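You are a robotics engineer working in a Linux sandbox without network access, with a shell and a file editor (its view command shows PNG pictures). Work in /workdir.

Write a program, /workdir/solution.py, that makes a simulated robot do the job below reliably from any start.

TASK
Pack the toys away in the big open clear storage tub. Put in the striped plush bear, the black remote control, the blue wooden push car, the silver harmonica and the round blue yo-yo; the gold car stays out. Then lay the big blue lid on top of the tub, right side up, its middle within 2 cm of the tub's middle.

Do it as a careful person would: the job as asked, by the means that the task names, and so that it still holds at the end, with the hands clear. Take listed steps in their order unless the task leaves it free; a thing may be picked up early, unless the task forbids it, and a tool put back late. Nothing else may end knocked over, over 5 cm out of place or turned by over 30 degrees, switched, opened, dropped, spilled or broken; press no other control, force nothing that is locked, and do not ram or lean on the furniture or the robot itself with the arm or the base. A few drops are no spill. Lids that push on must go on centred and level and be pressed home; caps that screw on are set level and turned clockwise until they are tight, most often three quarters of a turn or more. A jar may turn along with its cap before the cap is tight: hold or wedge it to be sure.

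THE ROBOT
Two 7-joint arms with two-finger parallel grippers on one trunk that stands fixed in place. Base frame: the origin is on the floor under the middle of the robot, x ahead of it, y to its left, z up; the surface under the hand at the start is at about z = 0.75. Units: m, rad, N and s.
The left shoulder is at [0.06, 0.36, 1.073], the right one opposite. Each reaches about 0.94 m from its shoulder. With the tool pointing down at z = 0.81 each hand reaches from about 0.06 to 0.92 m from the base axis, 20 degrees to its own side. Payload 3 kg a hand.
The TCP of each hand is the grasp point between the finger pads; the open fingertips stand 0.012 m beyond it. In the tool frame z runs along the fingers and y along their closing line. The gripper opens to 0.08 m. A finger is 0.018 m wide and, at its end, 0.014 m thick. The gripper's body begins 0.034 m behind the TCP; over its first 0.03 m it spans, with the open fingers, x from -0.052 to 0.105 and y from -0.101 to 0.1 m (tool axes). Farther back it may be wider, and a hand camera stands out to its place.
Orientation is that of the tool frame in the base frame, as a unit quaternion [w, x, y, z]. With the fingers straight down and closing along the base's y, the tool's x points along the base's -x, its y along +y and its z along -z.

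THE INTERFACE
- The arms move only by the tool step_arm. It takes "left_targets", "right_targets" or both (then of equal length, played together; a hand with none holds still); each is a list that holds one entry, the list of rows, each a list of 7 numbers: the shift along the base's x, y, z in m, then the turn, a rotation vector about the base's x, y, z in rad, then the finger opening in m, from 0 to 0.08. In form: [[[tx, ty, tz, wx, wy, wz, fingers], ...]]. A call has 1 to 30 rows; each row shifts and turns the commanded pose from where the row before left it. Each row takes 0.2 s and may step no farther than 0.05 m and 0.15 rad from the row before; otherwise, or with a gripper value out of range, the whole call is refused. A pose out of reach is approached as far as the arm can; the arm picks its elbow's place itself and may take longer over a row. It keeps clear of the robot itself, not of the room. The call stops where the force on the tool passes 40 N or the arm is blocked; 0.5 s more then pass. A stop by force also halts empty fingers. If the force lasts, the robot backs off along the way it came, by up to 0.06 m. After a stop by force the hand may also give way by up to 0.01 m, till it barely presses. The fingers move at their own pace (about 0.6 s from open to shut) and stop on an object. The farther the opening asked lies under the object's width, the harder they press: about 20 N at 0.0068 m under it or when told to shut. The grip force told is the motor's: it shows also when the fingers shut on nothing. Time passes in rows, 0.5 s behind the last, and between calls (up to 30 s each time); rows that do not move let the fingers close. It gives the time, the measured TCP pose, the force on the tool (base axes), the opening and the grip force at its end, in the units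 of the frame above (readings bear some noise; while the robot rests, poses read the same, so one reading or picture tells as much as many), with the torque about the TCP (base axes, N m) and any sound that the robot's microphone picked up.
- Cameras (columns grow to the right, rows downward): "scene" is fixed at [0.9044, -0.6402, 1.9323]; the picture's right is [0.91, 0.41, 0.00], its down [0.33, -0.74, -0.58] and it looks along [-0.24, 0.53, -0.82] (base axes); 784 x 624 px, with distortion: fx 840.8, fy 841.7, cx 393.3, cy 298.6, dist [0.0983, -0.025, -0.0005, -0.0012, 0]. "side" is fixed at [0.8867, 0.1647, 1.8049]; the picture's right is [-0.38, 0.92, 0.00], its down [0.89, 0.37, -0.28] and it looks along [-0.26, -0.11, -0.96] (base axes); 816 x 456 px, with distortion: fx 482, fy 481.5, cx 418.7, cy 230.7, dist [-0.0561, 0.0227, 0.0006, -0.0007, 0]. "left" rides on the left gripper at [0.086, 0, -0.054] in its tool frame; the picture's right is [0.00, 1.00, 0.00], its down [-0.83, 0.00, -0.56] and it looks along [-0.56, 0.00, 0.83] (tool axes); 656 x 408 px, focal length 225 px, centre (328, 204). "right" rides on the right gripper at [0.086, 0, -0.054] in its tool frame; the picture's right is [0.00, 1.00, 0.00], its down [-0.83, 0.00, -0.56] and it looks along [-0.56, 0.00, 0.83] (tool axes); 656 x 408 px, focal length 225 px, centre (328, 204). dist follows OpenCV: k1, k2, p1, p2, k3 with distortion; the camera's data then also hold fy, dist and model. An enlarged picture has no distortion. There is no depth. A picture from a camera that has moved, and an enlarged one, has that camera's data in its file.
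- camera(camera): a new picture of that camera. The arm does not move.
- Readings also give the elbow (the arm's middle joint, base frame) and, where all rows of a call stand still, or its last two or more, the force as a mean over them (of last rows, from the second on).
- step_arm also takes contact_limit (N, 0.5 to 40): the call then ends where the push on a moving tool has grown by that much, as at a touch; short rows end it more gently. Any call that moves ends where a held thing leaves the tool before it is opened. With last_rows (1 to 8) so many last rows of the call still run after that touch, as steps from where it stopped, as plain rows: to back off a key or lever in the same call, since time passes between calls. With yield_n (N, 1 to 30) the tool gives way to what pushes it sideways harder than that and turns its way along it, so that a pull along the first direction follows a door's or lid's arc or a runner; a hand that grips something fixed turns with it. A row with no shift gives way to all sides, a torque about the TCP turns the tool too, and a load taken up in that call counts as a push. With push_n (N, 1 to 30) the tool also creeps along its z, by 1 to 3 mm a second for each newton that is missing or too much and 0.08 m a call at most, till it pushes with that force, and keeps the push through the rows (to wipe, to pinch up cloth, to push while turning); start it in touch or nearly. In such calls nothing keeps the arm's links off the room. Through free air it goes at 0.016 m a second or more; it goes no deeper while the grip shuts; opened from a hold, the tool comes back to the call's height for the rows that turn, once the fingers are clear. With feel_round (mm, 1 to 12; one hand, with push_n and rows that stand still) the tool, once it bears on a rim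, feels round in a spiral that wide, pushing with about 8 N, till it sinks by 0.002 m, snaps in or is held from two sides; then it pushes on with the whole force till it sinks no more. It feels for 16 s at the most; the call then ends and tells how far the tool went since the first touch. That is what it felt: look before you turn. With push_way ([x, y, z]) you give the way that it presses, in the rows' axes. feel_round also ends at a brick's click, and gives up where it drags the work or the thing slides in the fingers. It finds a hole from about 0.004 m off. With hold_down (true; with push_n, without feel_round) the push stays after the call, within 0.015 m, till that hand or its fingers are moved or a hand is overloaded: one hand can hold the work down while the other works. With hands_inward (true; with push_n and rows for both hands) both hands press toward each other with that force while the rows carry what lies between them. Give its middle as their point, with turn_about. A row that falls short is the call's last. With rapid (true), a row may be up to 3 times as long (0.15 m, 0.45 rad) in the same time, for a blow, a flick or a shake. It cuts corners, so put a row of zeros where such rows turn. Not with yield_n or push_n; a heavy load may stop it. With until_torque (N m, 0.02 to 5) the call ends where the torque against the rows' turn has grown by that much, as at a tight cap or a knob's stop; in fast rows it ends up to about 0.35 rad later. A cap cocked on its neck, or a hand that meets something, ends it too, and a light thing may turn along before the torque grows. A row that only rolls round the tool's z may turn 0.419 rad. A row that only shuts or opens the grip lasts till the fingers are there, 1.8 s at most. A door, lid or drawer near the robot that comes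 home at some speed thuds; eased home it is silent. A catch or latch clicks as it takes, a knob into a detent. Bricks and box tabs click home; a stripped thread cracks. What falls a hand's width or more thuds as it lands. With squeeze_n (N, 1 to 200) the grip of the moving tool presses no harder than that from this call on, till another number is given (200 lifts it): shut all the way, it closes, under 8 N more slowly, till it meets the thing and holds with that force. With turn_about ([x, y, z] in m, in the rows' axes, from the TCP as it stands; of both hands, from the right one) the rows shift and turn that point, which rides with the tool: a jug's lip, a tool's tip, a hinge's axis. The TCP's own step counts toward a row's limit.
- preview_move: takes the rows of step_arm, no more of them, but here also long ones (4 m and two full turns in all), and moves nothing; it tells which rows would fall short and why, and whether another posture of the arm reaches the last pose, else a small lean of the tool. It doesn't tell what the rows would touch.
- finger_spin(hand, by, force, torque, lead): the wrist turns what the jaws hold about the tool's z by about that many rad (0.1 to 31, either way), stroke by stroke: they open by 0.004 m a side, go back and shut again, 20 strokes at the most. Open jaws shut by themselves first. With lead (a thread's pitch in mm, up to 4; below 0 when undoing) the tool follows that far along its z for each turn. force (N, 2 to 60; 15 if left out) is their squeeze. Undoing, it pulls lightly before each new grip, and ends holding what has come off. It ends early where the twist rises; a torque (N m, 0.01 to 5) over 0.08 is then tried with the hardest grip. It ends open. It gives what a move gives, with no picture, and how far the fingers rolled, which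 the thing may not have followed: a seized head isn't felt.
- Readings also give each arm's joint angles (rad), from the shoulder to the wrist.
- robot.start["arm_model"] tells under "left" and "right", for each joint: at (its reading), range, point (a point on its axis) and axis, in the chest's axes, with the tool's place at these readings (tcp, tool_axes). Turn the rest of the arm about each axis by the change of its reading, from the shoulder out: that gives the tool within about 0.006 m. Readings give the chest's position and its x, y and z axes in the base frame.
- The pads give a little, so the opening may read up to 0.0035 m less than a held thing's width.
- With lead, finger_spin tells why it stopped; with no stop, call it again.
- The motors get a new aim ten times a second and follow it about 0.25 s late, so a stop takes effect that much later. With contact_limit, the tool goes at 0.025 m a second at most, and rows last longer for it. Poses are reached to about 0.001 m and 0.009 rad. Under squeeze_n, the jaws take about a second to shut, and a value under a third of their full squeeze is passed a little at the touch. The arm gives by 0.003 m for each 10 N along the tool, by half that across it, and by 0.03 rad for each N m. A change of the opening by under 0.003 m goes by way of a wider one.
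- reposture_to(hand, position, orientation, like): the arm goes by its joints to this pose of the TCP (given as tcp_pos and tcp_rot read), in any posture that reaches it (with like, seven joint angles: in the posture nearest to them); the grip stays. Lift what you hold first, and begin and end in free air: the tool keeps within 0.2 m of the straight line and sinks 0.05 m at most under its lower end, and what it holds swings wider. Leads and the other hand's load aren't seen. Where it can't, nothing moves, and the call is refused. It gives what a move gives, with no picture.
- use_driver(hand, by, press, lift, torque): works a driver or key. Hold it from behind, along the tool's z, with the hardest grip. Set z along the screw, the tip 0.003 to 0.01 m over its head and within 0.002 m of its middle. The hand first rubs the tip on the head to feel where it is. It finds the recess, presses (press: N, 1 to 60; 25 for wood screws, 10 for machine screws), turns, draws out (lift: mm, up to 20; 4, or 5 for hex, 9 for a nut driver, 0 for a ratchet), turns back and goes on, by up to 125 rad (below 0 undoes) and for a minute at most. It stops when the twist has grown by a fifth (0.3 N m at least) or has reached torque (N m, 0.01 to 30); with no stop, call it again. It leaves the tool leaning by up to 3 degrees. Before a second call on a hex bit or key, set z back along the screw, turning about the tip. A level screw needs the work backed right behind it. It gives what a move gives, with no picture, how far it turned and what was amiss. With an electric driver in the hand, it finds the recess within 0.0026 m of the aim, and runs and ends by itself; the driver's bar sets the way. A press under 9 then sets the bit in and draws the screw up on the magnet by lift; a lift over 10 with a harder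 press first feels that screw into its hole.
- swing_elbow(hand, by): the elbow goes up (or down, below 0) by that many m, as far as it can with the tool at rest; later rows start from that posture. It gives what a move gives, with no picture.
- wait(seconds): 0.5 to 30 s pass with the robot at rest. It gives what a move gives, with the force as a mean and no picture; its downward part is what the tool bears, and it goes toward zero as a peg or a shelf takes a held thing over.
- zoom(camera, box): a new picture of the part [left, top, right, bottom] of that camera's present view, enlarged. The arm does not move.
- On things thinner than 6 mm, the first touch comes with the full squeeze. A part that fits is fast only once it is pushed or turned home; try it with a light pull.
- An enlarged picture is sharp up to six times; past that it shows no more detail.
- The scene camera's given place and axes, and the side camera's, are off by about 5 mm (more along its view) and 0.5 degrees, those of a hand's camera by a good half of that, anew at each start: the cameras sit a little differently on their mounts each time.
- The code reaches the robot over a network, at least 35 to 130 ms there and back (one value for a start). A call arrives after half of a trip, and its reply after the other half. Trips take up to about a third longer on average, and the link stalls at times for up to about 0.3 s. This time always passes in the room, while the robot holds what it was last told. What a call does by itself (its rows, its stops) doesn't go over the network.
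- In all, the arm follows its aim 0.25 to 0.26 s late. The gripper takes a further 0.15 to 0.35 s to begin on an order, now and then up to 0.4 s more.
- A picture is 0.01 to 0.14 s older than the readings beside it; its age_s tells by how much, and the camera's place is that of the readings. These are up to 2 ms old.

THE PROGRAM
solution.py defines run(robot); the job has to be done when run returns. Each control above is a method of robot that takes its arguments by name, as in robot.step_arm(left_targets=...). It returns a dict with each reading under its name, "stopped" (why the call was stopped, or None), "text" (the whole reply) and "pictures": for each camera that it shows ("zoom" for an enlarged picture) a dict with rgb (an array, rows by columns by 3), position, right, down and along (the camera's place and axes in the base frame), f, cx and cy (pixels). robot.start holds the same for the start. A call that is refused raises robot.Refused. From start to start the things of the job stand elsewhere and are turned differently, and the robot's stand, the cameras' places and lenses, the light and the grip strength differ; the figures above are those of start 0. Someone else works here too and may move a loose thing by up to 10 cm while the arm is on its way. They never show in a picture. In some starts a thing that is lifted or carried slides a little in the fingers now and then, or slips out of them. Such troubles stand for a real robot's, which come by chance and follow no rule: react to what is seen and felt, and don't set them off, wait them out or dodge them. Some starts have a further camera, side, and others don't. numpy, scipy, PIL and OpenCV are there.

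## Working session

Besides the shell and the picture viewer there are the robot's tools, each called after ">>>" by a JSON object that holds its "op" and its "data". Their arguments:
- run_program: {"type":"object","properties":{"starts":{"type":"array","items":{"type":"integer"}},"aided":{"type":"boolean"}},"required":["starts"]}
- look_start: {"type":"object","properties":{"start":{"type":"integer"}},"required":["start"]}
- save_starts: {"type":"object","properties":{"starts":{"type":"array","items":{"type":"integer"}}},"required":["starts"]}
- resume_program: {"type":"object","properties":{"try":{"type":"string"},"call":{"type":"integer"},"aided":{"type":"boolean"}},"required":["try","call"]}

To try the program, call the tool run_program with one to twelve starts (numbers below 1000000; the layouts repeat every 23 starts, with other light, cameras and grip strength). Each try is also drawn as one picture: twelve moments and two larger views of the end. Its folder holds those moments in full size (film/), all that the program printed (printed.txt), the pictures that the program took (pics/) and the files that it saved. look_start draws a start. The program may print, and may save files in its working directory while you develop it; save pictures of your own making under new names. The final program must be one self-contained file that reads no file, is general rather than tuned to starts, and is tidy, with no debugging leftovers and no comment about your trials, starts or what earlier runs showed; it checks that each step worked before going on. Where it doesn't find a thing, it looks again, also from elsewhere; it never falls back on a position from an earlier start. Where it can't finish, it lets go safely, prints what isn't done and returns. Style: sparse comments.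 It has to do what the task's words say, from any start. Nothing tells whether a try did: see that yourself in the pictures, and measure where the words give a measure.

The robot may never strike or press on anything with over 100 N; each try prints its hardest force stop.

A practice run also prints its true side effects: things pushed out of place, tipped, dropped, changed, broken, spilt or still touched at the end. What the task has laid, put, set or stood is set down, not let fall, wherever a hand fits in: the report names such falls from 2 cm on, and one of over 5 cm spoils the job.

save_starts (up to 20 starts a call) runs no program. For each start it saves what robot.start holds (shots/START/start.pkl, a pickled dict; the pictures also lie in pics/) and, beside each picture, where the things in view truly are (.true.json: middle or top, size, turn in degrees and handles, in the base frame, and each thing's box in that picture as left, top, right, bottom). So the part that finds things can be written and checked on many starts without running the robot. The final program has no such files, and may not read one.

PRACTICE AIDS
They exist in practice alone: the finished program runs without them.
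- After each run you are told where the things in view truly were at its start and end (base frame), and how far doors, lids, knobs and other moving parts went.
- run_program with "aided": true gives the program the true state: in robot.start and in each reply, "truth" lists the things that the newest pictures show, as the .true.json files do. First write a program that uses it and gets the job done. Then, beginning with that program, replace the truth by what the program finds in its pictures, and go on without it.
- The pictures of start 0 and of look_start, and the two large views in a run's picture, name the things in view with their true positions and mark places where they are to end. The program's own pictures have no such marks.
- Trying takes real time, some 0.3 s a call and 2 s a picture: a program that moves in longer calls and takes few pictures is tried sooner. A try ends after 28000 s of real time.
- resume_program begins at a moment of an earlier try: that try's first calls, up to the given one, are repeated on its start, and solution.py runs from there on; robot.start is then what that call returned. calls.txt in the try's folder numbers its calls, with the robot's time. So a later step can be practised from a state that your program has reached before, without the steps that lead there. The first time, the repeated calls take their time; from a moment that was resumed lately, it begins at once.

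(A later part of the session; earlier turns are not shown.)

>>> {"op": "run_program", "data": {"starts": [312,313,314,315,316,317,318,319,320,321,322]}}

```text
start 312: the program ran to its end; ended at 481 s after 210 calls; force stops 0; side effects: none; picture: runs/039_start312/film.png
truly, at the start (base frame, m): striped plush bear middle [0.613, -0.158, 0.78]; clear storage tub middle [0.56, 0.133, 0.804], turned -86.0 degrees; blue wooden push car middle [0.88, 0.145, 0.785], turned -73.0 degrees; black remote control middle [0.773, -0.143, 0.765], turned -43.0 degrees; yo-yo middle [0.856, 0.271, 0.768], turned -63.0 degrees; harmonica middle [0.806, 0.011, 0.76], turned 33.0 degrees; blue tub lid middle [0.39, -0.14, 0.757], turned -90.0 degrees; orange forward key middle [0.737, -0.132, 0.767], slid to -0.0 (shut 0.0, open 0.002); left car door middle [0.74, -0.348, 0.779], turned to 0.0 degrees (shut 0.0, open 60.0); rear axle middle [0.683, -0.382, 0.765], turned to -0.0 degrees (shut 0.0, open 360.0); gold toy car middle [0.735, -0.381, 0.781], turned -89.0 degrees; right car door middle [0.741, -0.415, 0.779], turned to 0.0 degrees (shut 0.0, open 60.0); left front wheel middle [0.787, -0.344, 0.765], turned to 0.0 degrees (shut 0.0, open 360.0)
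truly, at the end (base frame, m): striped plush bear middle [0.563, 0.195, 0.784]; clear storage tub middle [0.562, 0.128, 0.804], turned -86.0 degrees; blue wooden push car middle [0.556, 0.071, 0.789], turned -177.0 degrees; black remote control middle [0.527, 0.13, 0.769], turned -177.0 degrees; yo-yo middle [0.626, 0.131, 0.772], turned -58.0 degrees; harmonica middle [0.528, 0.129, 0.795], turned -175.0 degrees; blue tub lid middle [0.563, 0.118, 0.865], turned -84.0 degrees; sponge middle [0.6, 0.645, 0.766]; battery middle [0.61, 0.505, 0.761], turned -3.0 degrees; battery middle [0.61, 0.47, 0.761], turned 0.0 degrees; plastic cup middle [0.725, 0.67, 0.8], turned -90.0 degrees; white battery tray middle [0.61, 0.47, 0.757], turned -90.0 degrees; battery middle [0.61, 0.435, 0.761], turned 3.0 degrees; small steel screwdriver middle [0.71, -0.485, 0.754], turned -149.0 degrees; surface spray bottle trigger middle [0.894, 0.67, 0.93], turned to -0.0 degrees (shut 0.0, open 20.0); rear axle middle [0.683, -0.382, 0.765], turned to -0.0 degrees (shut 0.0, open 360.0)
truly, parts that move: orange forward key slides from 0 (shut) to 2 (open) mm: -0 at the start, -0 to -0 on the way, -0 at the end; left car door turns from 0 (shut) to 60 (open) degrees: 0 at the start, 0 to 0 on the way, 0 at the end; rear axle turns from 0 (shut) to 360 (open) degrees: -0 at the start, -0 to -0 on the way, -0 at the end; right car door turns from 0 (shut) to 60 (open) degrees: 0 at the start, 0 to 0 on the way, 0 at the end; left front wheel turns from 0 (shut) to 360 (open) degrees: 0 at the start, 0 to 0 on the way, 0 at the end; black reverse key slides from 0 (shut) to 2 (open) mm: -0 at the start, -0 to -0 on the way, -0 at the end; rear push car wheels turns from 0 (shut) to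 360 (open) degrees: 0 at the start, -9.3 to 0 on the way, -9.3 at the end; front push car wheels turns from 0 (shut) to 360 (open) degrees: 0 at the start, -8.8 to 0 on the way, -8.7 at the end

start 313: the program ran to its end; ended at 368 s after 153 calls; force stops 0; side effects: none; picture: runs/039_start313/film.png
truly, at the start (base frame, m): striped plush bear middle [0.609, -0.271, 0.78]; clear storage tub middle [0.49, 0.182, 0.804], turned 24.0 degrees; blue wooden push car middle [0.719, 0.067, 0.785], turned 54.0 degrees; black remote control middle [0.686, -0.078, 0.765], turned 46.0 degrees; yo-yo middle [0.825, 0.265, 0.768], turned -167.0 degrees; harmonica middle [0.569, -0.079, 0.76], turned -139.0 degrees; blue tub lid middle [0.37, -0.175, 0.757], turned -90.0 degrees; orange forward key middle [0.675, -0.113, 0.767], slid to -0.0 (shut 0.0, open 0.002); black reverse key middle [0.695, -0.089, 0.766], slid to -0.0 (shut 0.0, open 0.002); rear axle middle [0.663, -0.416, 0.765], turned to -0.0 degrees (shut 0.0, open 360.0); left car door middle [0.72, -0.382, 0.779], turned to 0.0 degrees (shut 0.0, open 60.0); gold toy car middle [0.715, -0.415, 0.781], turned -89.0 degrees; front push car wheels middle [0.741, 0.098, 0.766], turned to 0.0 degrees (shut 0.0, open 360.0); right car door middle [0.721, -0.449, 0.779], turned to 0.0 degrees (shut 0.0, open 60.0); rear push car wheels middle [0.697, 0.036, 0.766], turned to 0.0 degrees (shut 0.0, open 360.0); left front wheel middle [0.767, -0.378, 0.765], turned to 0.0 degrees (shut 0.0, open 360.0)
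truly, at the end (base frame, m): striped plush bear middle [0.427, 0.169, 0.784]; clear storage tub middle [0.492, 0.184, 0.804], turned 24.0 degrees; blue wooden push car middle [0.545, 0.195, 0.789], turned -67.0 degrees; black remote control middle [0.496, 0.166, 0.769], turned -68.0 degrees; yo-yo middle [0.47, 0.251, 0.772], turned 104.0 degrees; harmonica middle [0.509, 0.148, 0.795], turned -65.0 degrees; blue tub lid middle [0.492, 0.184, 0.857], turned -64.0 degrees; sponge middle [0.55, 0.645, 0.766]; plastic cup middle [0.675, 0.67, 0.8], turned -90.0 degrees; battery middle [0.56, 0.505, 0.761], turned -3.0 degrees; battery middle [0.56, 0.47, 0.761], turned 0.0 degrees; white battery tray middle [0.56, 0.47, 0.757], turned -90.0 degrees; battery middle [0.56, 0.435, 0.761], turned 3.0 degrees; surface spray bottle trigger middle [0.844, 0.67, 0.93], turned to -0.0 degrees (shut 0.0, open 20.0); small steel screwdriver middle [0.691, -0.52, 0.754], turned -149.0 degrees; rear axle middle [0.663, -0.416, 0.765], turned to -0.0 degrees (shut 0.0, open 360.0)
truly, parts that move: orange forward key slides from 0 (shut) to 2 (open) mm: -0 at the start, -0 to -0 on the way, -0 at the end; black reverse key slides from 0 (shut) to 2 (open) mm: -0 at the start, -0 to -0 on the way, -0 at the end; rear axle turns from 0 (shut) to 360 (open) degrees: -0 at the start, -0 to -0 on the way, -0 at the end; left car door turns from 0 (shut) to 60 (open) degrees: 0 at the start, 0 to 0 on the way, 0 at the end; front push car wheels turns from 0 (shut) to 360 (open) degrees: 0 at the start, -2.7 to 17 on the way, 17 at the end; right car door turns from 0 (shut) to 60 (open) degrees: 0 at the start, 0 to 0 on the way, 0 at the end; rear push car wheels turns from 0 (shut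) to 360 (open) degrees: 0 at the start, -3.8 to 12.3 on the way, 12.3 at the end; left front wheel turns from 0 (shut) to 360 (open) degrees: 0 at the start, 0 to 0 on the way, 0 at the end

start 314: the program ran to its end; ended at 466 s after 206 calls; force stops 0; side effects: none; picture: runs/039_start314/film.png
truly, at the start (base frame, m): striped plush bear middle [0.655, 0.007, 0.78]; clear storage tub middle [0.528, 0.23, 0.804], turned -90.0 degrees; blue wooden push car middle [0.922, 0.136, 0.785], turned -122.0 degrees; black remote control middle [0.796, -0.189, 0.765], turned -23.0 degrees; yo-yo middle [0.869, -0.039, 0.768], turned -92.0 degrees; harmonica middle [0.719, 0.172, 0.76], turned 40.0 degrees; blue tub lid middle [0.408, -0.09, 0.757], turned -90.0 degrees; rear axle middle [0.701, -0.332, 0.765], turned to -0.0 degrees (shut 0.0, open 360.0); left car door middle [0.758, -0.298, 0.779], turned to 0.0 degrees (shut 0.0, open 60.0); gold toy car middle [0.753, -0.331, 0.781], turned -89.0 degrees
truly, at the end (base frame, m): striped plush bear middle [0.527, 0.163, 0.786]; clear storage tub middle [0.53, 0.23, 0.804], turned -90.0 degrees; blue wooden push car middle [0.535, 0.288, 0.789], turned 0.0 degrees; black remote control middle [0.559, 0.233, 0.769], turned -180.0 degrees; yo-yo middle [0.459, 0.229, 0.772], turned 78.0 degrees; harmonica middle [0.562, 0.235, 0.795], turned 1.0 degrees; blue tub lid middle [0.53, 0.23, 0.857], turned -90.0 degrees; battery middle [0.66, 0.555, 0.761], turned -3.0 degrees; sponge middle [0.65, 0.695, 0.766]; battery middle [0.66, 0.52, 0.761], turned 0.0 degrees; white battery tray middle [0.66, 0.52, 0.757], turned -90.0 degrees; battery middle [0.66, 0.485, 0.761], turned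 3.0 degrees; plastic cup middle [0.775, 0.72, 0.8], turned -90.0 degrees; small steel screwdriver middle [0.728, -0.435, 0.754], turned -149.0 degrees; rear push car wheels middle [0.497, 0.288, 0.77], turned to -26.0 degrees (shut 0.0, open 360.0); kitchen scale tare button middle [0.829, 0.52, 0.769], slid to -0.0 (shut 0.0, open 0.002)
truly, parts that move: rear axle turns from 0 (shut) to 360 (open) degrees: -0 at the start, -0 to -0 on the way, -0 at the end; left car door turns from 0 (shut) to 60 (open) degrees: 0 at the start, 0 to 0 on the way, 0 at the end; right car door turns from 0 (shut) to 60 (open) degrees: 0 at the start, 0 to 0 on the way, 0 at the end; left front wheel turns from 0 (shut) to 360 (open) degrees: 0 at the start, 0 to 0 on the way, 0 at the end; orange forward key slides from 0 (shut) to 2 (open) mm: -0 at the start, -0 to -0 on the way, -0 at the end; black reverse key slides from 0 (shut) to 2 (open) mm: -0 at the start, -0 to -0 on the way, -0 at the end; front push car wheels turns from 0 (shut) to 360 (open) degrees: 0 at the start, -30.3 to 0.3 on the way, -30.3 at the end; rear push car wheels turns from 0 (shut) to 360 (open) degrees: 0 at the start, -26 to 0.3 on the way, -26 at the end

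start 315: the program ran to its end; ended at 449 s after 187 calls; force stops 0; side effects: none; picture: runs/039_start315/film.png
truly, at the start (base frame, m): striped plush bear middle [0.588, -0.162, 0.78]; clear storage tub middle [0.556, 0.192, 0.804], turned 172.0 degrees; blue wooden push car middle [0.773, 0.149, 0.785], turned 87.0 degrees; black remote control middle [0.756, -0.259, 0.765], turned -6.0 degrees; yo-yo middle [0.896, 0.031, 0.768], turned 78.0 degrees; harmonica middle [0.768, -0.097, 0.76], turned 129.0 degrees; blue tub lid middle [0.37, -0.23, 0.757], turned -90.0 degrees; battery middle [0.56, 0.385, 0.761], turned 3.0 degrees; battery middle [0.56, 0.42, 0.761], turned 0.0 degrees; white battery tray middle [0.56, 0.42, 0.757], turned -90.0 degrees; battery middle [0.56, 0.455, 0.761], turned -3.0 degrees; front push car wheels middle [0.775, 0.187, 0.766], turned to 0.0 degrees (shut 0.0, open 360.0); orange forward key middle [0.722, -0.272, 0.767], slid to -0.0 (shut 0.0, open 0.002); rear push car wheels middle [0.771, 0.111, 0.766], turned to 0.0 degrees (shut 0.0, open 360.0); kitchen scale tare button middle [0.729, 0.42, 0.769], slid to -0.0 (shut 0.0, open 0.002)
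truly, at the end (base frame, m): striped plush bear middle [0.556, 0.265, 0.785]; clear storage tub middle [0.553, 0.199, 0.804], turned 172.0 degrees; blue wooden push car middle [0.553, 0.145, 0.789], turned 175.0 degrees; black remote control middle [0.583, 0.191, 0.769], turned 170.0 degrees; yo-yo middle [0.487, 0.207, 0.772], turned 68.0 degrees; harmonica middle [0.588, 0.195, 0.795], turned 173.0 degrees; blue tub lid middle [0.553, 0.199, 0.857], turned -96.0 degrees; sponge middle [0.55, 0.595, 0.766]; plastic cup middle [0.675, 0.62, 0.8], turned -90.0 degrees; battery middle [0.56, 0.455, 0.761], turned -3.0 degrees; surface spray bottle trigger middle [0.844, 0.62, 0.93], turned to -0.0 degrees (shut 0.0, open 20.0); rear axle middle [0.663, -0.471, 0.765], turned to -0.0 degrees (shut 0.0, open 360.0); battery middle [0.56, 0.42, 0.761], turned 0.0 degrees; right car door middle [0.721, -0.503, 0.779], turned to 0.0 degrees (shut 0.0, open 60.0); small steel screwdriver middle [0.691, -0.575, 0.754], turned -149.0 degrees; white battery tray middle [0.56, 0.42, 0.757], turned -90.0 degrees
truly, parts that move: front push car wheels turns from 0 (shut) to 360 (open) degrees: 0 at the start, 0 to 43.9 on the way, 43.9 at the end; orange forward key slides from 0 (shut) to 2 (open) mm: -0 at the start, -0 to -0 on the way, -0 at the end; rear push car wheels turns from 0 (shut) to 360 (open) degrees: 0 at the start, 0 to 15.9 on the way, 15.5 at the end; kitchen scale tare button slides from 0 (shut) to 2 (open) mm: -0 at the start, -0 to -0 on the way, -0 at the end; black reverse key slides from 0 (shut) to 2 (open) mm: -0 at the start, -0 to -0 on the way, -0 at the end; rear axle turns from 0 (shut) to 360 (open) degrees: -0 at the start, -0 to -0 on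 the way, -0 at the end; left car door turns from 0 (shut) to 60 (open) degrees: 0 at the start, 0 to 0 on the way, 0 at the end; clear pencil case lid turns from 0 (shut) to 110 (open) degrees: 134.7 at the start, 134.7 to 134.7 on the way, 134.7 at the end

start 316: the program ran to its end; ended at 501 s after 221 calls; force stops 0; side effects: none; picture: runs/039_start316/film.png
truly, at the start (base frame, m): striped plush bear middle [0.604, -0.209, 0.78]; clear storage tub middle [0.49, 0.078, 0.804], turned -90.0 degrees; blue wooden push car middle [0.719, 0.204, 0.785], turned -30.0 degrees; black remote control middle [0.759, -0.182, 0.765], turned -62.0 degrees; yo-yo middle [0.88, 0.12, 0.768], turned -3.0 degrees; harmonica middle [0.881, -0.022, 0.76], turned 166.0 degrees; blue tub lid middle [0.37, -0.242, 0.757], turned -90.0 degrees; rear push car wheels middle [0.686, 0.223, 0.766], turned to 0.0 degrees (shut 0.0, open 360.0); front push car wheels middle [0.752, 0.185, 0.766], turned to 0.0 degrees (shut 0.0, open 360.0); battery middle [0.56, 0.285, 0.761], turned 3.0 degrees; kitchen scale tare button middle [0.729, 0.32, 0.769], slid to -0.0 (shut 0.0, open 0.002); battery middle [0.56, 0.32, 0.761], turned 0.0 degrees; white battery tray middle [0.56, 0.32, 0.757], turned -90.0 degrees; battery middle [0.56, 0.355, 0.761], turned -3.0 degrees; kitchen scale middle [0.815, 0.375, 0.759], turned -90.0 degrees; surface spray bottle trigger middle [0.844, 0.52, 0.93], turned to -0.0 degrees (shut 0.0, open 20.0)
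truly, at the end (base frame, m): striped plush bear middle [0.502, 0.014, 0.787]; clear storage tub middle [0.491, 0.077, 0.804], turned -90.0 degrees; blue wooden push car middle [0.5, 0.133, 0.789], turned 0.0 degrees; black remote control middle [0.523, 0.078, 0.769], turned -180.0 degrees; yo-yo middle [0.43, 0.067, 0.772], turned 169.0 degrees; harmonica middle [0.527, 0.076, 0.795], turned -180.0 degrees; blue tub lid middle [0.491, 0.077, 0.857], turned -91.0 degrees; sponge middle [0.55, 0.495, 0.766]; plastic cup middle [0.675, 0.52, 0.8], turned -90.0 degrees; rear axle middle [0.663, -0.484, 0.765], turned to -0.0 degrees (shut 0.0, open 360.0); surface spray bottle trigger middle [0.844, 0.52, 0.93], turned to -0.0 degrees (shut 0.0, open 20.0); right car door middle [0.721, -0.516, 0.779], turned to 0.0 degrees (shut 0.0, open 60.0); small steel screwdriver middle [0.691, -0.587, 0.754], turned -149.0 degrees; gold toy car middle [0.715, -0.483, 0.781], turned -89.0 degrees; left car door middle [0.72, -0.449, 0.779], turned to 0.0 degrees (shut 0.0, open 60.0); microfibre cloth middle [0.501, 0.809, 0.743], its own corners [[0.346, 0.968, 0.744], [0.343, 0.665, 0.744], [0.647, 0.657, 0.743], [0.649, 0.959, 0.746]], 100% lying open
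truly, parts that move: rear push car wheels turns from 0 (shut) to 360 (open) degrees: 0 at the start, -22.3 to 0.1 on the way, -22.3 at the end; front push car wheels turns from 0 (shut) to 360 (open) degrees: 0 at the start, -23.3 to 0.1 on the way, -23.3 at the end; kitchen scale tare button slides from 0 (shut) to 2 (open) mm: -0 at the start, -0 to -0 on the way, -0 at the end; surface spray bottle trigger turns from 0 (shut) to 20 (open) degrees: -0 at the start, -0 to -0 on the way, -0 at the end; orange forward key slides from 0 (shut) to 2 (open) mm: -0 at the start, -0 to -0 on the way, -0 at the end; black reverse key slides from 0 (shut) to 2 (open) mm: -0 at the start, -0 to -0 on the way, -0 at the end; left car door turns from 0 (shut) to 60 (open) degrees: 0 at the start, 0 to 0 on the way, 0 at the end; rear axle turns from 0 (shut) to 360 (open) degrees: -0 at the start, -0 to -0 on the way, -0 at the end

start 317: the program ran to its end; ended at 615 s after 269 calls; force stops 0; side effects: none; picture: runs/039_start317/film.png
truly, at the start (base frame, m): striped plush bear middle [0.646, -0.153, 0.78]; clear storage tub middle [0.471, 0.121, 0.804], turned 60.0 degrees; blue wooden push car middle [0.899, 0.225, 0.785], turned -146.0 degrees; black remote control middle [0.771, -0.352, 0.765], turned 5.0 degrees; yo-yo middle [0.701, 0.213, 0.768], turned -158.0 degrees; harmonica middle [0.876, 0.047, 0.76], turned -172.0 degrees; blue tub lid middle [0.401, -0.19, 0.757], turned -90.0 degrees; battery middle [0.56, 0.385, 0.761], turned 3.0 degrees; battery middle [0.56, 0.42, 0.761], turned 0.0 degrees; white battery tray middle [0.56, 0.42, 0.757], turned -90.0 degrees; battery middle [0.56, 0.455, 0.761], turned -3.0 degrees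; kitchen scale tare button middle [0.729, 0.42, 0.769], slid to -0.0 (shut 0.0, open 0.002)
truly, at the end (base frame, m): striped plush bear middle [0.412, 0.151, 0.784]; clear storage tub middle [0.472, 0.118, 0.804], turned 61.0 degrees; blue wooden push car middle [0.521, 0.086, 0.789], turned -121.0 degrees; black remote control middle [0.459, 0.091, 0.769], turned 61.0 degrees; yo-yo middle [0.492, 0.178, 0.772], turned 64.0 degrees; harmonica middle [0.46, 0.09, 0.795], turned 61.0 degrees; blue tub lid middle [0.472, 0.119, 0.857], turned -120.0 degrees; sponge middle [0.55, 0.595, 0.766]; plastic cup middle [0.675, 0.62, 0.8], turned -90.0 degrees; battery middle [0.56, 0.455, 0.761], turned -3.0 degrees; battery middle [0.56, 0.42, 0.761], turned 0.0 degrees; white battery tray middle [0.56, 0.42, 0.757], turned -90.0 degrees; battery middle [0.56, 0.385, 0.761], turned 3.0 degrees; rear axle middle [0.695, -0.432, 0.765], turned to -0.0 degrees (shut 0.0, open 360.0); small steel screwdriver middle [0.722, -0.535, 0.754], turned -149.0 degrees; right car door middle [0.753, -0.465, 0.779], turned to 0.0 degrees (shut 0.0, open 60.0)
truly, parts that move: kitchen scale tare button slides from 0 (shut) to 2 (open) mm: -0 at the start, -0 to -0 on the way, -0 at the end; rear axle turns from 0 (shut) to 360 (open) degrees: -0 at the start, -0 to -0 on the way, -0 at the end; left car door turns from 0 (shut) to 60 (open) degrees: 0 at the start, 0 to 0 on the way, 0 at the end; right car door turns from 0 (shut) to 60 (open) degrees: 0 at the start, 0 to 0 on the way, 0 at the end; orange forward key slides from 0 (shut) to 2 (open) mm: -0 at the start, -0 to -0 on the way, -0 at the end; black reverse key slides from 0 (shut) to 2 (open) mm: -0 at the start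, -0 to -0 on the way, -0 at the end; front push car wheels turns from 0 (shut) to 360 (open) degrees: 0 at the start, -5.5 to 3.3 on the way, -5.5 at the end; clear pencil case lid turns from 0 (shut) to 110 (open) degrees: 134.7 at the start, 134.7 to 134.7 on the way, 134.7 at the end

start 318: the program ran to its end; ended at 542 s after 230 calls; force stops 0; side effects: none; picture: runs/039_start318/film.png
truly, at the start (base frame, m): striped plush bear middle [0.609, -0.276, 0.78]; clear storage tub middle [0.454, 0.13, 0.804], turned -90.0 degrees; blue wooden push car middle [0.626, 0.071, 0.785], turned -108.0 degrees; black remote control middle [0.743, -0.233, 0.765], turned -60.0 degrees; yo-yo middle [0.855, -0.012, 0.768], turned 80.0 degrees; harmonica middle [0.622, -0.091, 0.76], turned 54.0 degrees; blue tub lid middle [0.334, -0.19, 0.757], turned -90.0 degrees; left car door middle [0.685, -0.398, 0.779], turned to 0.0 degrees (shut 0.0, open 60.0); orange forward key middle [0.712, -0.213, 0.767], slid to -0.0 (shut 0.0, open 0.002); black reverse key middle [0.73, -0.238, 0.766], slid to -0.0 (shut 0.0, open 0.002); rear axle middle [0.628, -0.432, 0.765], turned to -0.0 degrees (shut 0.0, open 360.0); gold toy car middle [0.68, -0.431, 0.781], turned -89.0 degrees; rear push car wheels middle [0.638, 0.107, 0.766], turned to 0.0 degrees (shut 0.0, open 360.0); right car door middle [0.686, -0.465, 0.779], turned to 0.0 degrees (shut 0.0, open 60.0); left front wheel middle [0.732, -0.394, 0.765], turned to 0.0 degrees (shut 0.0, open 360.0); front push car wheels middle [0.614, 0.035, 0.766], turned to 0.0 degrees (shut 0.0, open 360.0)
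truly, at the end (base frame, m): striped plush bear middle [0.387, 0.137, 0.786]; clear storage tub middle [0.453, 0.13, 0.804], turned -90.0 degrees; blue wooden push car middle [0.51, 0.14, 0.789], turned -86.0 degrees; black remote control middle [0.455, 0.164, 0.769], turned -89.0 degrees; yo-yo middle [0.435, 0.065, 0.772], turned -71.0 degrees; harmonica middle [0.452, 0.165, 0.795], turned 90.0 degrees; blue tub lid middle [0.454, 0.129, 0.857], turned -91.0 degrees; sponge middle [0.55, 0.595, 0.766]; plastic cup middle [0.675, 0.62, 0.8], turned -90.0 degrees; battery middle [0.56, 0.455, 0.761], turned -3.0 degrees; surface spray bottle trigger middle [0.844, 0.62, 0.93], turned to -0.0 degrees (shut 0.0, open 20.0); small steel screwdriver middle [0.655, -0.535, 0.754], turned -149.0 degrees; battery middle [0.56, 0.42, 0.761], turned 0.0 degrees; right car door middle [0.686, -0.465, 0.779], turned to 0.0 degrees (shut 0.0, open 60.0); rear axle middle [0.628, -0.432, 0.765], turned to -0.0 degrees (shut 0.0, open 360.0); white battery tray middle [0.56, 0.42, 0.757], turned -90.0 degrees
truly, parts that move: left car door turns from 0 (shut) to 60 (open) degrees: 0 at the start, 0 to 0 on the way, 0 at the end; orange forward key slides from 0 (shut) to 2 (open) mm: -0 at the start, -0 to -0 on the way, -0 at the end; black reverse key slides from 0 (shut) to 2 (open) mm: -0 at the start, -0 to -0 on the way, -0 at the end; rear axle turns from 0 (shut) to 360 (open) degrees: -0 at the start, -0 to -0 on the way, -0 at the end; rear push car wheels turns from 0 (shut) to 360 (open) degrees: 0 at the start, -11.8 to 8.6 on the way, -11.8 at the end; right car door turns from 0 (shut) to 60 (open) degrees: 0 at the start, 0 to 0 on the way, 0 at the end;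 left front wheel turns from 0 (shut) to 360 (open) degrees: 0 at the start, 0 to 0 on the way, 0 at the end; front push car wheels turns from 0 (shut) to 360 (open) degrees: 0 at the start, -0.7 to 58.1 on the way, 36 at the end

start 319: the program ran to its end; ended at 429 s after 185 calls; force stops 0; side effects: none; picture: runs/039_start319/film.png
truly, at the start (base frame, m): striped plush bear middle [0.502, -0.37, 0.78]; clear storage tub middle [0.487, 0.186, 0.804], turned 109.0 degrees; blue wooden push car middle [0.852, 0.381, 0.785], turned -1.0 degrees; black remote control middle [0.713, -0.092, 0.765], turned 3.0 degrees; yo-yo middle [0.875, 0.132, 0.768], turned 96.0 degrees; harmonica middle [0.691, 0.054, 0.76], turned -64.0 degrees; blue tub lid middle [0.37, -0.167, 0.757], turned -90.0 degrees; left car door middle [0.72, -0.375, 0.779], turned to 0.0 degrees (shut 0.0, open 60.0); orange forward key middle [0.681, -0.11, 0.767], slid to -0.0 (shut 0.0, open 0.002); gold toy car middle [0.715, -0.408, 0.781], turned -89.0 degrees; rear axle middle [0.663, -0.409, 0.765], turned to -0.0 degrees (shut 0.0, open 360.0); left front wheel middle [0.767, -0.371, 0.765], turned to 0.0 degrees (shut 0.0, open 360.0); right car door middle [0.721, -0.442, 0.779], turned to 0.0 degrees (shut 0.0, open 60.0); small steel screwdriver middle [0.691, -0.513, 0.754], turned -149.0 degrees; blue pencil case lid middle [0.923, -0.297, 0.776], turned to -0.0 degrees (shut 0.0, open 110.0)
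truly, at the end (base frame, m): striped plush bear middle [0.425, 0.166, 0.784]; clear storage tub middle [0.489, 0.187, 0.804], turned 109.0 degrees; blue wooden push car middle [0.537, 0.217, 0.789], turned -73.0 degrees; black remote control middle [0.483, 0.22, 0.769], turned -72.0 degrees; yo-yo middle [0.499, 0.131, 0.772], turned 86.0 degrees; harmonica middle [0.474, 0.22, 0.795], turned 110.0 degrees; blue tub lid middle [0.486, 0.188, 0.865], turned -69.0 degrees; battery middle [0.56, 0.555, 0.761], turned -3.0 degrees; sponge middle [0.55, 0.695, 0.766]; battery middle [0.56, 0.52, 0.761], turned 0.0 degrees; white battery tray middle [0.56, 0.52, 0.757], turned -90.0 degrees; battery middle [0.56, 0.485, 0.761], turned 3.0 degrees; plastic cup middle [0.675, 0.72, 0.8], turned -90.0 degrees; kitchen scale tare button middle [0.729, 0.52, 0.769], slid to -0.0 (shut 0.0, open 0.002); small steel screwdriver middle [0.691, -0.513, 0.754], turned -149.0 degrees; right car door middle [0.721, -0.442, 0.779], turned to 0.0 degrees (shut 0.0, open 60.0)
truly, parts that move: left car door turns from 0 (shut) to 60 (open) degrees: 0 at the start, 0 to 0 on the way, 0 at the end; orange forward key slides from 0 (shut) to 2 (open) mm: -0 at the start, -0 to -0 on the way, -0 at the end; rear axle turns from 0 (shut) to 360 (open) degrees: -0 at the start, -0 to -0 on the way, -0 at the end; left front wheel turns from 0 (shut) to 360 (open) degrees: 0 at the start, 0 to 0 on the way, 0 at the end; right car door turns from 0 (shut) to 60 (open) degrees: 0 at the start, 0 to 0 on the way, 0 at the end; blue pencil case lid turns from 0 (shut) to 110 (open) degrees: -0 at the start, -0 to -0 on the way, -0 at the end; rear push car wheels turns from 0 (shut) to 360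 (open) degrees: 0 at the start, -16.5 to 0.1 on the way, -16.5 at the end; black reverse key slides from 0 (shut) to 2 (open) mm: -0 at the start, -0 to -0 on the way, -0 at the end

start 320: the program ran to its end; ended at 536 s after 229 calls; force stops 1, the hardest at 40 N; side effects: none; picture: runs/039_start320/film.png
truly, at the start (base frame, m): striped plush bear middle [0.607, -0.201, 0.78]; clear storage tub middle [0.543, 0.144, 0.804], turned 106.0 degrees; blue wooden push car middle [0.769, 0.291, 0.785], turned -79.0 degrees; black remote control middle [0.761, -0.229, 0.765], turned -77.0 degrees; yo-yo middle [0.873, -0.006, 0.768], turned 128.0 degrees; harmonica middle [0.57, -0.076, 0.76], turned 167.0 degrees; blue tub lid middle [0.37, -0.228, 0.757], turned -90.0 degrees; orange forward key middle [0.738, -0.201, 0.767], slid to -0.0 (shut 0.0, open 0.002); left car door middle [0.72, -0.436, 0.779], turned to 0.0 degrees (shut 0.0, open 60.0); rear axle middle [0.663, -0.47, 0.765], turned to -0.0 degrees (shut 0.0, open 360.0); gold toy car middle [0.715, -0.469, 0.781], turned -89.0 degrees; right car door middle [0.721, -0.503, 0.779], turned to 0.0 degrees (shut 0.0, open 60.0); left front wheel middle [0.767, -0.432, 0.765], turned to 0.0 degrees (shut 0.0, open 360.0); front push car wheels middle [0.776, 0.254, 0.766], turned to -0.0 degrees (shut 0.0, open 360.0); rear push car wheels middle [0.762, 0.328, 0.766], turned to -0.0 degrees (shut 0.0, open 360.0)
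truly, at the end (base frame, m): striped plush bear middle [0.526, 0.208, 0.785]; clear storage tub middle [0.544, 0.142, 0.804], turned 106.0 degrees; blue wooden push car middle [0.567, 0.088, 0.789], turned 17.0 degrees; black remote control middle [0.555, 0.144, 0.772], turned -164.0 degrees; yo-yo middle [0.469, 0.124, 0.781], turned 106.0 degrees; harmonica middle [0.579, 0.145, 0.798], turned 15.0 degrees; blue tub lid middle [0.544, 0.142, 0.857], turned -74.0 degrees; sponge middle [0.55, 0.595, 0.766]; plastic cup middle [0.675, 0.62, 0.8], turned -90.0 degrees; battery middle [0.56, 0.455, 0.761], turned -3.0 degrees; surface spray bottle trigger middle [0.844, 0.62, 0.93], turned to -0.0 degrees (shut 0.0, open 20.0); battery middle [0.56, 0.42, 0.761], turned 0.0 degrees; rear axle middle [0.663, -0.47, 0.765], turned to -0.0 degrees (shut 0.0, open 360.0); right car door middle [0.721, -0.503, 0.779], turned to 0.0 degrees (shut 0.0, open 60.0); white battery tray middle [0.56, 0.42, 0.757], turned -90.0 degrees; small steel screwdriver middle [0.69, -0.574, 0.754], turned -149.0 degrees
truly, parts that move: orange forward key slides from 0 (shut) to 2 (open) mm: -0 at the start, -0 to 1.2 on the way, 1.2 at the end; left car door turns from 0 (shut) to 60 (open) degrees: 0 at the start, 0 to 0 on the way, 0 at the end; rear axle turns from 0 (shut) to 360 (open) degrees: -0 at the start, -0 to -0 on the way, -0 at the end; right car door turns from 0 (shut) to 60 (open) degrees: 0 at the start, 0 to 0 on the way, 0 at the end; left front wheel turns from 0 (shut) to 360 (open) degrees: 0 at the start, 0 to 0 on the way, 0 at the end; front push car wheels turns from 0 (shut) to 360 (open) degrees: -0 at the start, -3.2 to -0 on the way, 0 at the end;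 rear push car wheels turns from 0 (shut) to 360 (open) degrees: -0 at the start, -2.8 to -0 on the way, -2.8 at the end; black reverse key slides from 0 (shut) to 2 (open) mm: -0 at the start, -0 to -0 on the way, -0 at the end

start 321: the program ran to its end; ended at 489 s after 209 calls; force stops 0; side effects: none; picture: runs/039_start321/film.png
truly, at the start (base frame, m): striped plush bear middle [0.543, -0.238, 0.78]; clear storage tub middle [0.482, 0.014, 0.804], turned -86.0 degrees; blue wooden push car middle [0.639, 0.301, 0.785], turned 84.0 degrees; black remote control middle [0.703, -0.382, 0.765], turned -25.0 degrees; yo-yo middle [0.918, -0.113, 0.768], turned 62.0 degrees; harmonica middle [0.772, -0.024, 0.76], turned -100.0 degrees; blue tub lid middle [0.317, -0.29, 0.757], turned -90.0 degrees; orange forward key middle [0.667, -0.383, 0.767], slid to -0.0 (shut 0.0, open 0.002); black reverse key middle [0.696, -0.394, 0.766], slid to -0.0 (shut 0.0, open 0.002); left car door middle [0.667, -0.497, 0.779], turned to 0.0 degrees (shut 0.0, open 60.0); rear axle middle [0.61, -0.532, 0.765], turned to -0.0 degrees (shut 0.0, open 360.0); gold toy car middle [0.662, -0.531, 0.781], turned -89.0 degrees; rear push car wheels middle [0.635, 0.263, 0.766], turned to 0.0 degrees (shut 0.0, open 360.0); left front wheel middle [0.714, -0.494, 0.765], turned to 0.0 degrees (shut 0.0, open 360.0); battery middle [0.56, 0.285, 0.761], turned 3.0 degrees; right car door middle [0.668, -0.564, 0.779], turned to 0.0 degrees (shut 0.0, open 60.0)
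truly, at the end (base frame, m): striped plush bear middle [0.415, 0.005, 0.786]; clear storage tub middle [0.482, 0.014, 0.804], turned -86.0 degrees; blue wooden push car middle [0.539, 0.025, 0.789], turned 93.0 degrees; black remote control middle [0.482, 0.045, 0.769], turned -88.0 degrees; yo-yo middle [0.487, -0.048, 0.772], turned -172.0 degrees; harmonica middle [0.484, 0.053, 0.795], turned -87.0 degrees; blue tub lid middle [0.482, 0.014, 0.857], turned -88.0 degrees; sponge middle [0.55, 0.495, 0.766]; plastic cup middle [0.675, 0.52, 0.8], turned -90.0 degrees; rear axle middle [0.61, -0.532, 0.765], turned to -0.0 degrees (shut 0.0, open 360.0); right car door middle [0.668, -0.564, 0.779], turned to 0.0 degrees (shut 0.0, open 60.0); gold toy car middle [0.662, -0.531, 0.781], turned -89.0 degrees; left car door middle [0.667, -0.497, 0.779], turned to 0.0 degrees (shut 0.0, open 60.0); small steel screwdriver middle [0.638, -0.635, 0.754], turned -149.0 degrees; surface spray bottle trigger middle [0.844, 0.52, 0.93], turned to -0.0 degrees (shut 0.0, open 20.0); left front wheel middle [0.714, -0.494, 0.765], turned to 0.0 degrees (shut 0.0, open 360.0)
truly, parts that move: orange forward key slides from 0 (shut) to 2 (open) mm: -0 at the start, -0 to -0 on the way, -0 at the end; black reverse key slides from 0 (shut) to 2 (open) mm: -0 at the start, -0 to -0 on the way, -0 at the end; left car door turns from 0 (shut) to 60 (open) degrees: 0 at the start, 0 to 0 on the way, 0 at the end; rear axle turns from 0 (shut) to 360 (open) degrees: -0 at the start, -0 to -0 on the way, -0 at the end; rear push car wheels turns from 0 (shut) to 360 (open) degrees: 0 at the start, -1.6 to 0 on the way, -1.6 at the end; left front wheel turns from 0 (shut) to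 360 (open) degrees: 0 at the start, 0 to 0 on the way, 0 at the end; right car door turns from 0 (shut) to 60 (open) degrees: 0 at the start, 0 to 0 on the way, 0 at the end; front push car wheels turns from 0 (shut) to 360 (open) degrees: 0 at the start, -5 to 0 on the way, -5 at the end

start 322: the program ran to its end; ended at 506 s after 224 calls; force stops 0; side effects: none; picture: runs/039_start322/film.png
truly, at the start (base frame, m): striped plush bear middle [0.68, -0.143, 0.78]; clear storage tub middle [0.562, 0.225, 0.804], turned 159.0 degrees; blue wooden push car middle [0.812, 0.374, 0.785], turned -168.0 degrees; black remote control middle [0.772, -0.191, 0.765], turned 111.0 degrees; yo-yo middle [0.771, 0.215, 0.768], turned -81.0 degrees; harmonica middle [0.697, 0.013, 0.76], turned -14.0 degrees; blue tub lid middle [0.42, -0.098, 0.757], turned -90.0 degrees; battery middle [0.61, 0.435, 0.761], turned 3.0 degrees; battery middle [0.61, 0.47, 0.761], turned 0.0 degrees; black reverse key middle [0.786, -0.188, 0.766], slid to -0.0 (shut 0.0, open 0.002); white battery tray middle [0.61, 0.47, 0.757], turned -90.0 degrees; battery middle [0.61, 0.505, 0.761], turned -3.0 degrees; orange forward key middle [0.799, -0.216, 0.767], slid to -0.0 (shut 0.0, open 0.002); left car door middle [0.77, -0.305, 0.779], turned to 0.0 degrees (shut 0.0, open 60.0); front push car wheels middle [0.775, 0.366, 0.766], turned to 0.0 degrees (shut 0.0, open 360.0); rear axle middle [0.713, -0.34, 0.765], turned to -0.0 degrees (shut 0.0, open 360.0)
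truly, at the end (base frame, m): striped plush bear middle [0.622, 0.202, 0.785]; clear storage tub middle [0.562, 0.225, 0.804], turned 159.0 degrees; blue wooden push car middle [0.505, 0.24, 0.789], turned -105.0 degrees; black remote control middle [0.549, 0.205, 0.772], turned 69.0 degrees; yo-yo middle [0.596, 0.28, 0.772], turned -6.0 degrees; harmonica middle [0.545, 0.195, 0.797], turned 67.0 degrees; blue tub lid middle [0.562, 0.225, 0.857], turned -110.0 degrees; sponge middle [0.6, 0.645, 0.766]; battery middle [0.61, 0.505, 0.761], turned -3.0 degrees; plastic cup middle [0.725, 0.67, 0.8], turned -90.0 degrees; battery middle [0.61, 0.47, 0.761], turned 0.0 degrees; white battery tray middle [0.61, 0.47, 0.757], turned -90.0 degrees; battery middle [0.61, 0.435, 0.761], turned 3.0 degrees; surface spray bottle trigger middle [0.894, 0.67, 0.93], turned to -0.0 degrees (shut 0.0, open 20.0); kitchen scale tare button middle [0.779, 0.47, 0.769], slid to -0.0 (shut 0.0, open 0.002); small steel screwdriver middle [0.741, -0.444, 0.754], turned -149.0 degrees
truly, parts that move: black reverse key slides from 0 (shut) to 2 (open) mm: -0 at the start, -0 to -0 on the way, -0 at the end; orange forward key slides from 0 (shut) to 2 (open) mm: -0 at the start, -0 to 1.2 on the way, 1 at the end; left car door turns from 0 (shut) to 60 (open) degrees: 0 at the start, 0 to 0 on the way, 0 at the end; front push car wheels turns from 0 (shut) to 360 (open) degrees: 0 at the start, 0 to 9.4 on the way, 9.3 at the end; rear axle turns from 0 (shut) to 360 (open) degrees: -0 at the start, -0 to -0 on the way, -0 at the end; right car door turns from 0 (shut) to 60 (open) degrees: 0 at the start, 0 to 0 on the way, 0 at the end; left front wheel turns from 0 (shut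) to 360 (open) degrees: 0 at the start, 0 to 0 on the way, 0 at the end; kitchen scale tare button slides from 0 (shut) to 2 (open) mm: -0 at the start, -0 to -0 on the way, -0 at the end
```

```bash
cd /workdir; cat src/g_job.py
```

```text
# ---------------------------------------------------------------- the job

class Job:
    def __init__(self, robot):
        self.arms = Arms(robot)
        self.world = World(robot, self.arms)
        self.grasp = None
        self.tried = []
        self.tries, self.draws, self.repacks = Counter(), Counter(), Counter()
        self.unsighted = set()

    def undone(self):
        """The toys that are not in the tub below its rim, and the lid unless it lies level and centred on top."""
        world = self.world
        done = [toy for toy, thing in world.packed().items() if thing.top < TABLE + TUB_HEIGHT - 0.004 or self.repacks[toy] > 1]
        lid = world.things.get(LID)
        if lid and gap(lid.pose, world.tub) < 0.011 and abs(lid.pose[2, 3] - TABLE - LID_SEAT) < 0.014 and lid.tilt < 6 * DEG:
            done.append(LID)
        return [item for item in (*TOYS, LID) if item not in done]

    def work(self):
        """Pack the toys in their order, leaving one for later only if it resists, then lay the lid on."""
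        trouble = "it does not come right"
        for _ in range(45):
            try:
                self.world.refresh()
                undone = self.undone()
                if not undone:
                    return
                item = min(undone, key=lambda item: (item is LID, self.tries[item] // 6))
                self.tries[item] += 1
                if self.tries[item] > 11:
                    break
                self.cover() if item is LID else self.pack(item)
            except Halt as halt:
                trouble = str(halt)
                self.recover()
        raise GiveUp(trouble)

    def recover(self):
        """Set down what is still held where it was taken from, and lift the hand."""
        if not self.grasp:
            return
        arms, side, home = self.arms, self.grasp.side, self.grasp.tool
        with suppress(Halt):
            arms.park(OTHER[side])
            if arms.holds(side) and gap(arms.aim[side], home) > 0.012:
                arms.go(side, *arms.route(side, shift(z=0.06) @ home), stride=0.02)
        if arms.holds(side):
            arms.feel(side, at_height(arms.aim[side], home[2, 3]))
        self.let_go(self.grasp.opening)

    def let_go(self, opening):
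        arms, side, self.grasp = self.arms, self.grasp.side, None
        arms.set_fingers(side, opening)
        here = arms.aim[side]
        arms.follow({side: [at_height(here, max(here[2, 3] + 0.03, TABLE + 0.15))]}, 0.015)

    def take(self, item, grasp):
        """Lower the hand round the thing, watching that it stays put, and grip it. Gives the grasp as made."""
        arms, world, side = self.arms, self.world, grasp.side
        self.tried.append(grasp.tool)
        for confirmed in (False, True):
            arms.reach(side, shift(z=0.1) @ grasp.tool)
            thing, seen = world.things[item], world.recheck(item, side)
            if seen.score < SEEN or gap(seen.pose, thing.pose) > 0.015:
                world.lose(item, thing.middle)
                raise Halt(f"the {item.name} is not where it was")
            world.things[item] = seen
            if drift(thing, seen) > 0.02:
                raise Halt(f"the {item.name} lies otherwise")
            grasp = self.grasp = replace(grasp, tool=seen.pose @ np.linalg.inv(thing.pose) @ grasp.tool)
            arms.opening[side] = grasp.opening
            arms.go(side, shift(z=0.06) @ grasp.tool)
            if arms.feel(side, grasp.tool, 3.5) > grasp.grip.leeway:
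                world.lose(item, seen.middle)
                raise Halt(f"the fingers do not get round the {item.name}")
            if confirmed:
                break
            late = world.recheck(item, side)
            if late.score > 0.35 and drift(seen, late) < 0.014:
                break
            self.let_go(grasp.opening)
        arms.set_fingers(side, 0.0, 10 if grasp.grip.risk else 200)
        world.lose(item, seen.middle)
        if not -(0.05 if item.soft else 0.009) < arms.width(side) - grasp.grip.width < 0.007:
            raise Halt(f"the {item.name} is not gripped")
        return grasp

    def pack(self, toy):
        world = self.world
        thing = world.things[toy]
        self.repacks[toy] += toy in world.packed()
        others = world.obstacles(toy)
        options = grasps(toy, thing, others, self.tried)
        plan = plan_stow(toy, thing, options, Packer(world.tub, world.packed(toy)))
        draw = None
        if not plan or self.draws[toy] < 2 and (plan[0].cost > 3 or plan[1].cost > 0.045 or plan[1].fall > 0.018):
            draw = plan_draw(thing, options, others, world.tub)
        if draw and (not plan or np.linalg.norm(draw[1]) > 0.015):
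            grasp = self.take(toy, draw[0])
            if thing.shape.round and grasp.grip.x > 0.008:
                self.deepen(toy, grasp)
            self.draw(toy, grasp, *draw[1:])
        elif plan:
            self.stow(toy, thing.shape, self.take(toy, plan[0]), plan[1])
        else:
            world.lose(toy, thing.middle)
            raise Halt(f"there is no way to grip the {toy.name}")

    def carry(self, item, *waypoints, stride, escort=None):
        """Move what is held, noting where it is in case it slips. The escort is a route for the other hand."""
        side = self.grasp.side
        try:
            self.arms.go_both({side: waypoints, OTHER[side]: escort} if escort else {side: waypoints}, stride)
        finally:
            self.world.lose(item, (self.arms.pose(side) @ self.grasp.held)[:3, 3])

    def deepen(self, toy, grasp):
        """A round thing pinched short of its middle squirts out when lifted, so slide it in and grip it again."""
        arms, side = self.arms, grasp.side
        short = (grasp.tool - grasp.tool @ grasp.held)[:2, 3]
        self.carry(toy, shift(*0.75 * short) @ grasp.tool, stride=0.006)
        arms.set_fingers(side, grasp.opening)
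        arms.go(side, grasp.tool, stride=0.006)
        arms.set_fingers(side, 0.0, 20)
        if not arms.holds(side):
            raise Halt(f"the {toy.name} is not gripped")

    def draw(self, toy, grasp, move, lift):
        """Shift the toy to where it can be gripped better."""
        goal = shift(*move) @ grasp.tool
        self.carry(toy, shift(z=lift) @ grasp.tool, at_height(goal, grasp.tool[2, 3] + lift), stride=0.012)
        self.arms.feel(grasp.side, shift(z=-0.002) @ goal)
        self.let_go(grasp.opening)
        self.draws[toy] += 1

    def doubt_tub(self, item):
        """What is held can hide the tub, so put it down for a proper look, but only once."""
        if item not in self.unsighted:
            self.unsighted.add(item)
            raise Halt("the tub is not where it was")

    def stow(self, toy, shape, grasp, stow):
        arms, world, side = self.arms, self.world, grasp.side
        high = TABLE + 0.14 + grasp.grip.z
        self.carry(toy, at_height(grasp.tool, high), at_height(stow.tool, high), stride=0.03)
        for margin in (0.0, 0.004, 0.008):
            held = Sighting(shape, arms.pose(side) @ grasp.held)
            if not world.track_tub([world.shoot(side)], [held]):
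                self.doubt_tub(toy)
            stow = Packer(world.tub, world.packed(), margin).best(toy, shape, grasp)
            if not stow:
                break
            self.carry(toy, at_height(stow.tool, high - 0.01), stride=0.02)
            left = arms.feel(side, shift(z=-0.001) @ stow.tool)
            if not arms.holds(side):
                raise Halt(f"the {toy.name} slipped")
            if left < 0.009 + 2 * margin:
                self.let_go(release_opening(toy, grasp.grip))
                world.put(toy, Sighting(shape, stow.rest))
                return
            self.carry(toy, at_height(arms.aim[side], high), stride=0.02)
        raise Halt(f"there is no room for the {toy.name}")

    def cover(self):
        arms, world = self.arms, self.world
        lying = world.things[LID].pose
        grasp, seat = plan_lid(lying, world.tub, world.obstacles(LID), self.tried)
        side, other = grasp.side, OTHER[grasp.side]
        arms.park(other)
        arms.unwind(other)
        grasp = self.take(LID, grasp)
        held = sagging(grasp.held)
        level = on_table(*lying[:2, 3], yaw_of(lying)) @ np.linalg.inv(held)
        over = shift(z=0.045) @ world.tub @ seat @ np.linalg.inv(held)
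        x, y = world.tub[:2, 3] + (-0.03, 0.29 * SIDES[other])
        watch = looking_from(x, y, 0.33, SIDES[side] * 80 * DEG, 52 * DEG)
        self.carry(LID, at_height(grasp.tool, TRAVEL), at_height(level, TRAVEL), over, stride=0.02, escort=[watch])
        # The other hand's camera shows how the lid really hangs.
        for above in (0.03, 0.018, -0.003):
            view, tool = world.shoot(other), arms.pose(side)
            lid = fit_held_lid(view, tool, held)
            if lid.score < SEEN:
                raise Halt("the lid is not in the hand")
            if above < 0.03:
                world.track_tub([view], [lid])
            elif not world.find_tub([view], [lid]):
                self.doubt_tub(LID)
            held = np.linalg.inv(tool) @ lid.pose
            goal = shift(z=above) @ world.tub @ seat @ np.linalg.inv(held)
            if above > 0:
                self.carry(LID, goal, stride=0.009)
        if arms.feel(side, goal, 3) > 0.018:
            raise Halt("the lid does not go down on the tub")
        self.let_go(0.03)
        world.put(LID, Sighting(LID_SHAPE, world.tub @ seat))
        world.track_tub([world.shoot(other)])


def run(robot):
    job = Job(robot)
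    try:
        job.work()
    except (GiveUp, robot.Refused) as trouble:
        job.recover()
        print(f"Stopped, because {trouble}. Not in place:", ", ".join(item.name for item in job.undone()))
    for side in SIDES:
        with suppress(Halt):
            job.arms.park(side)
```

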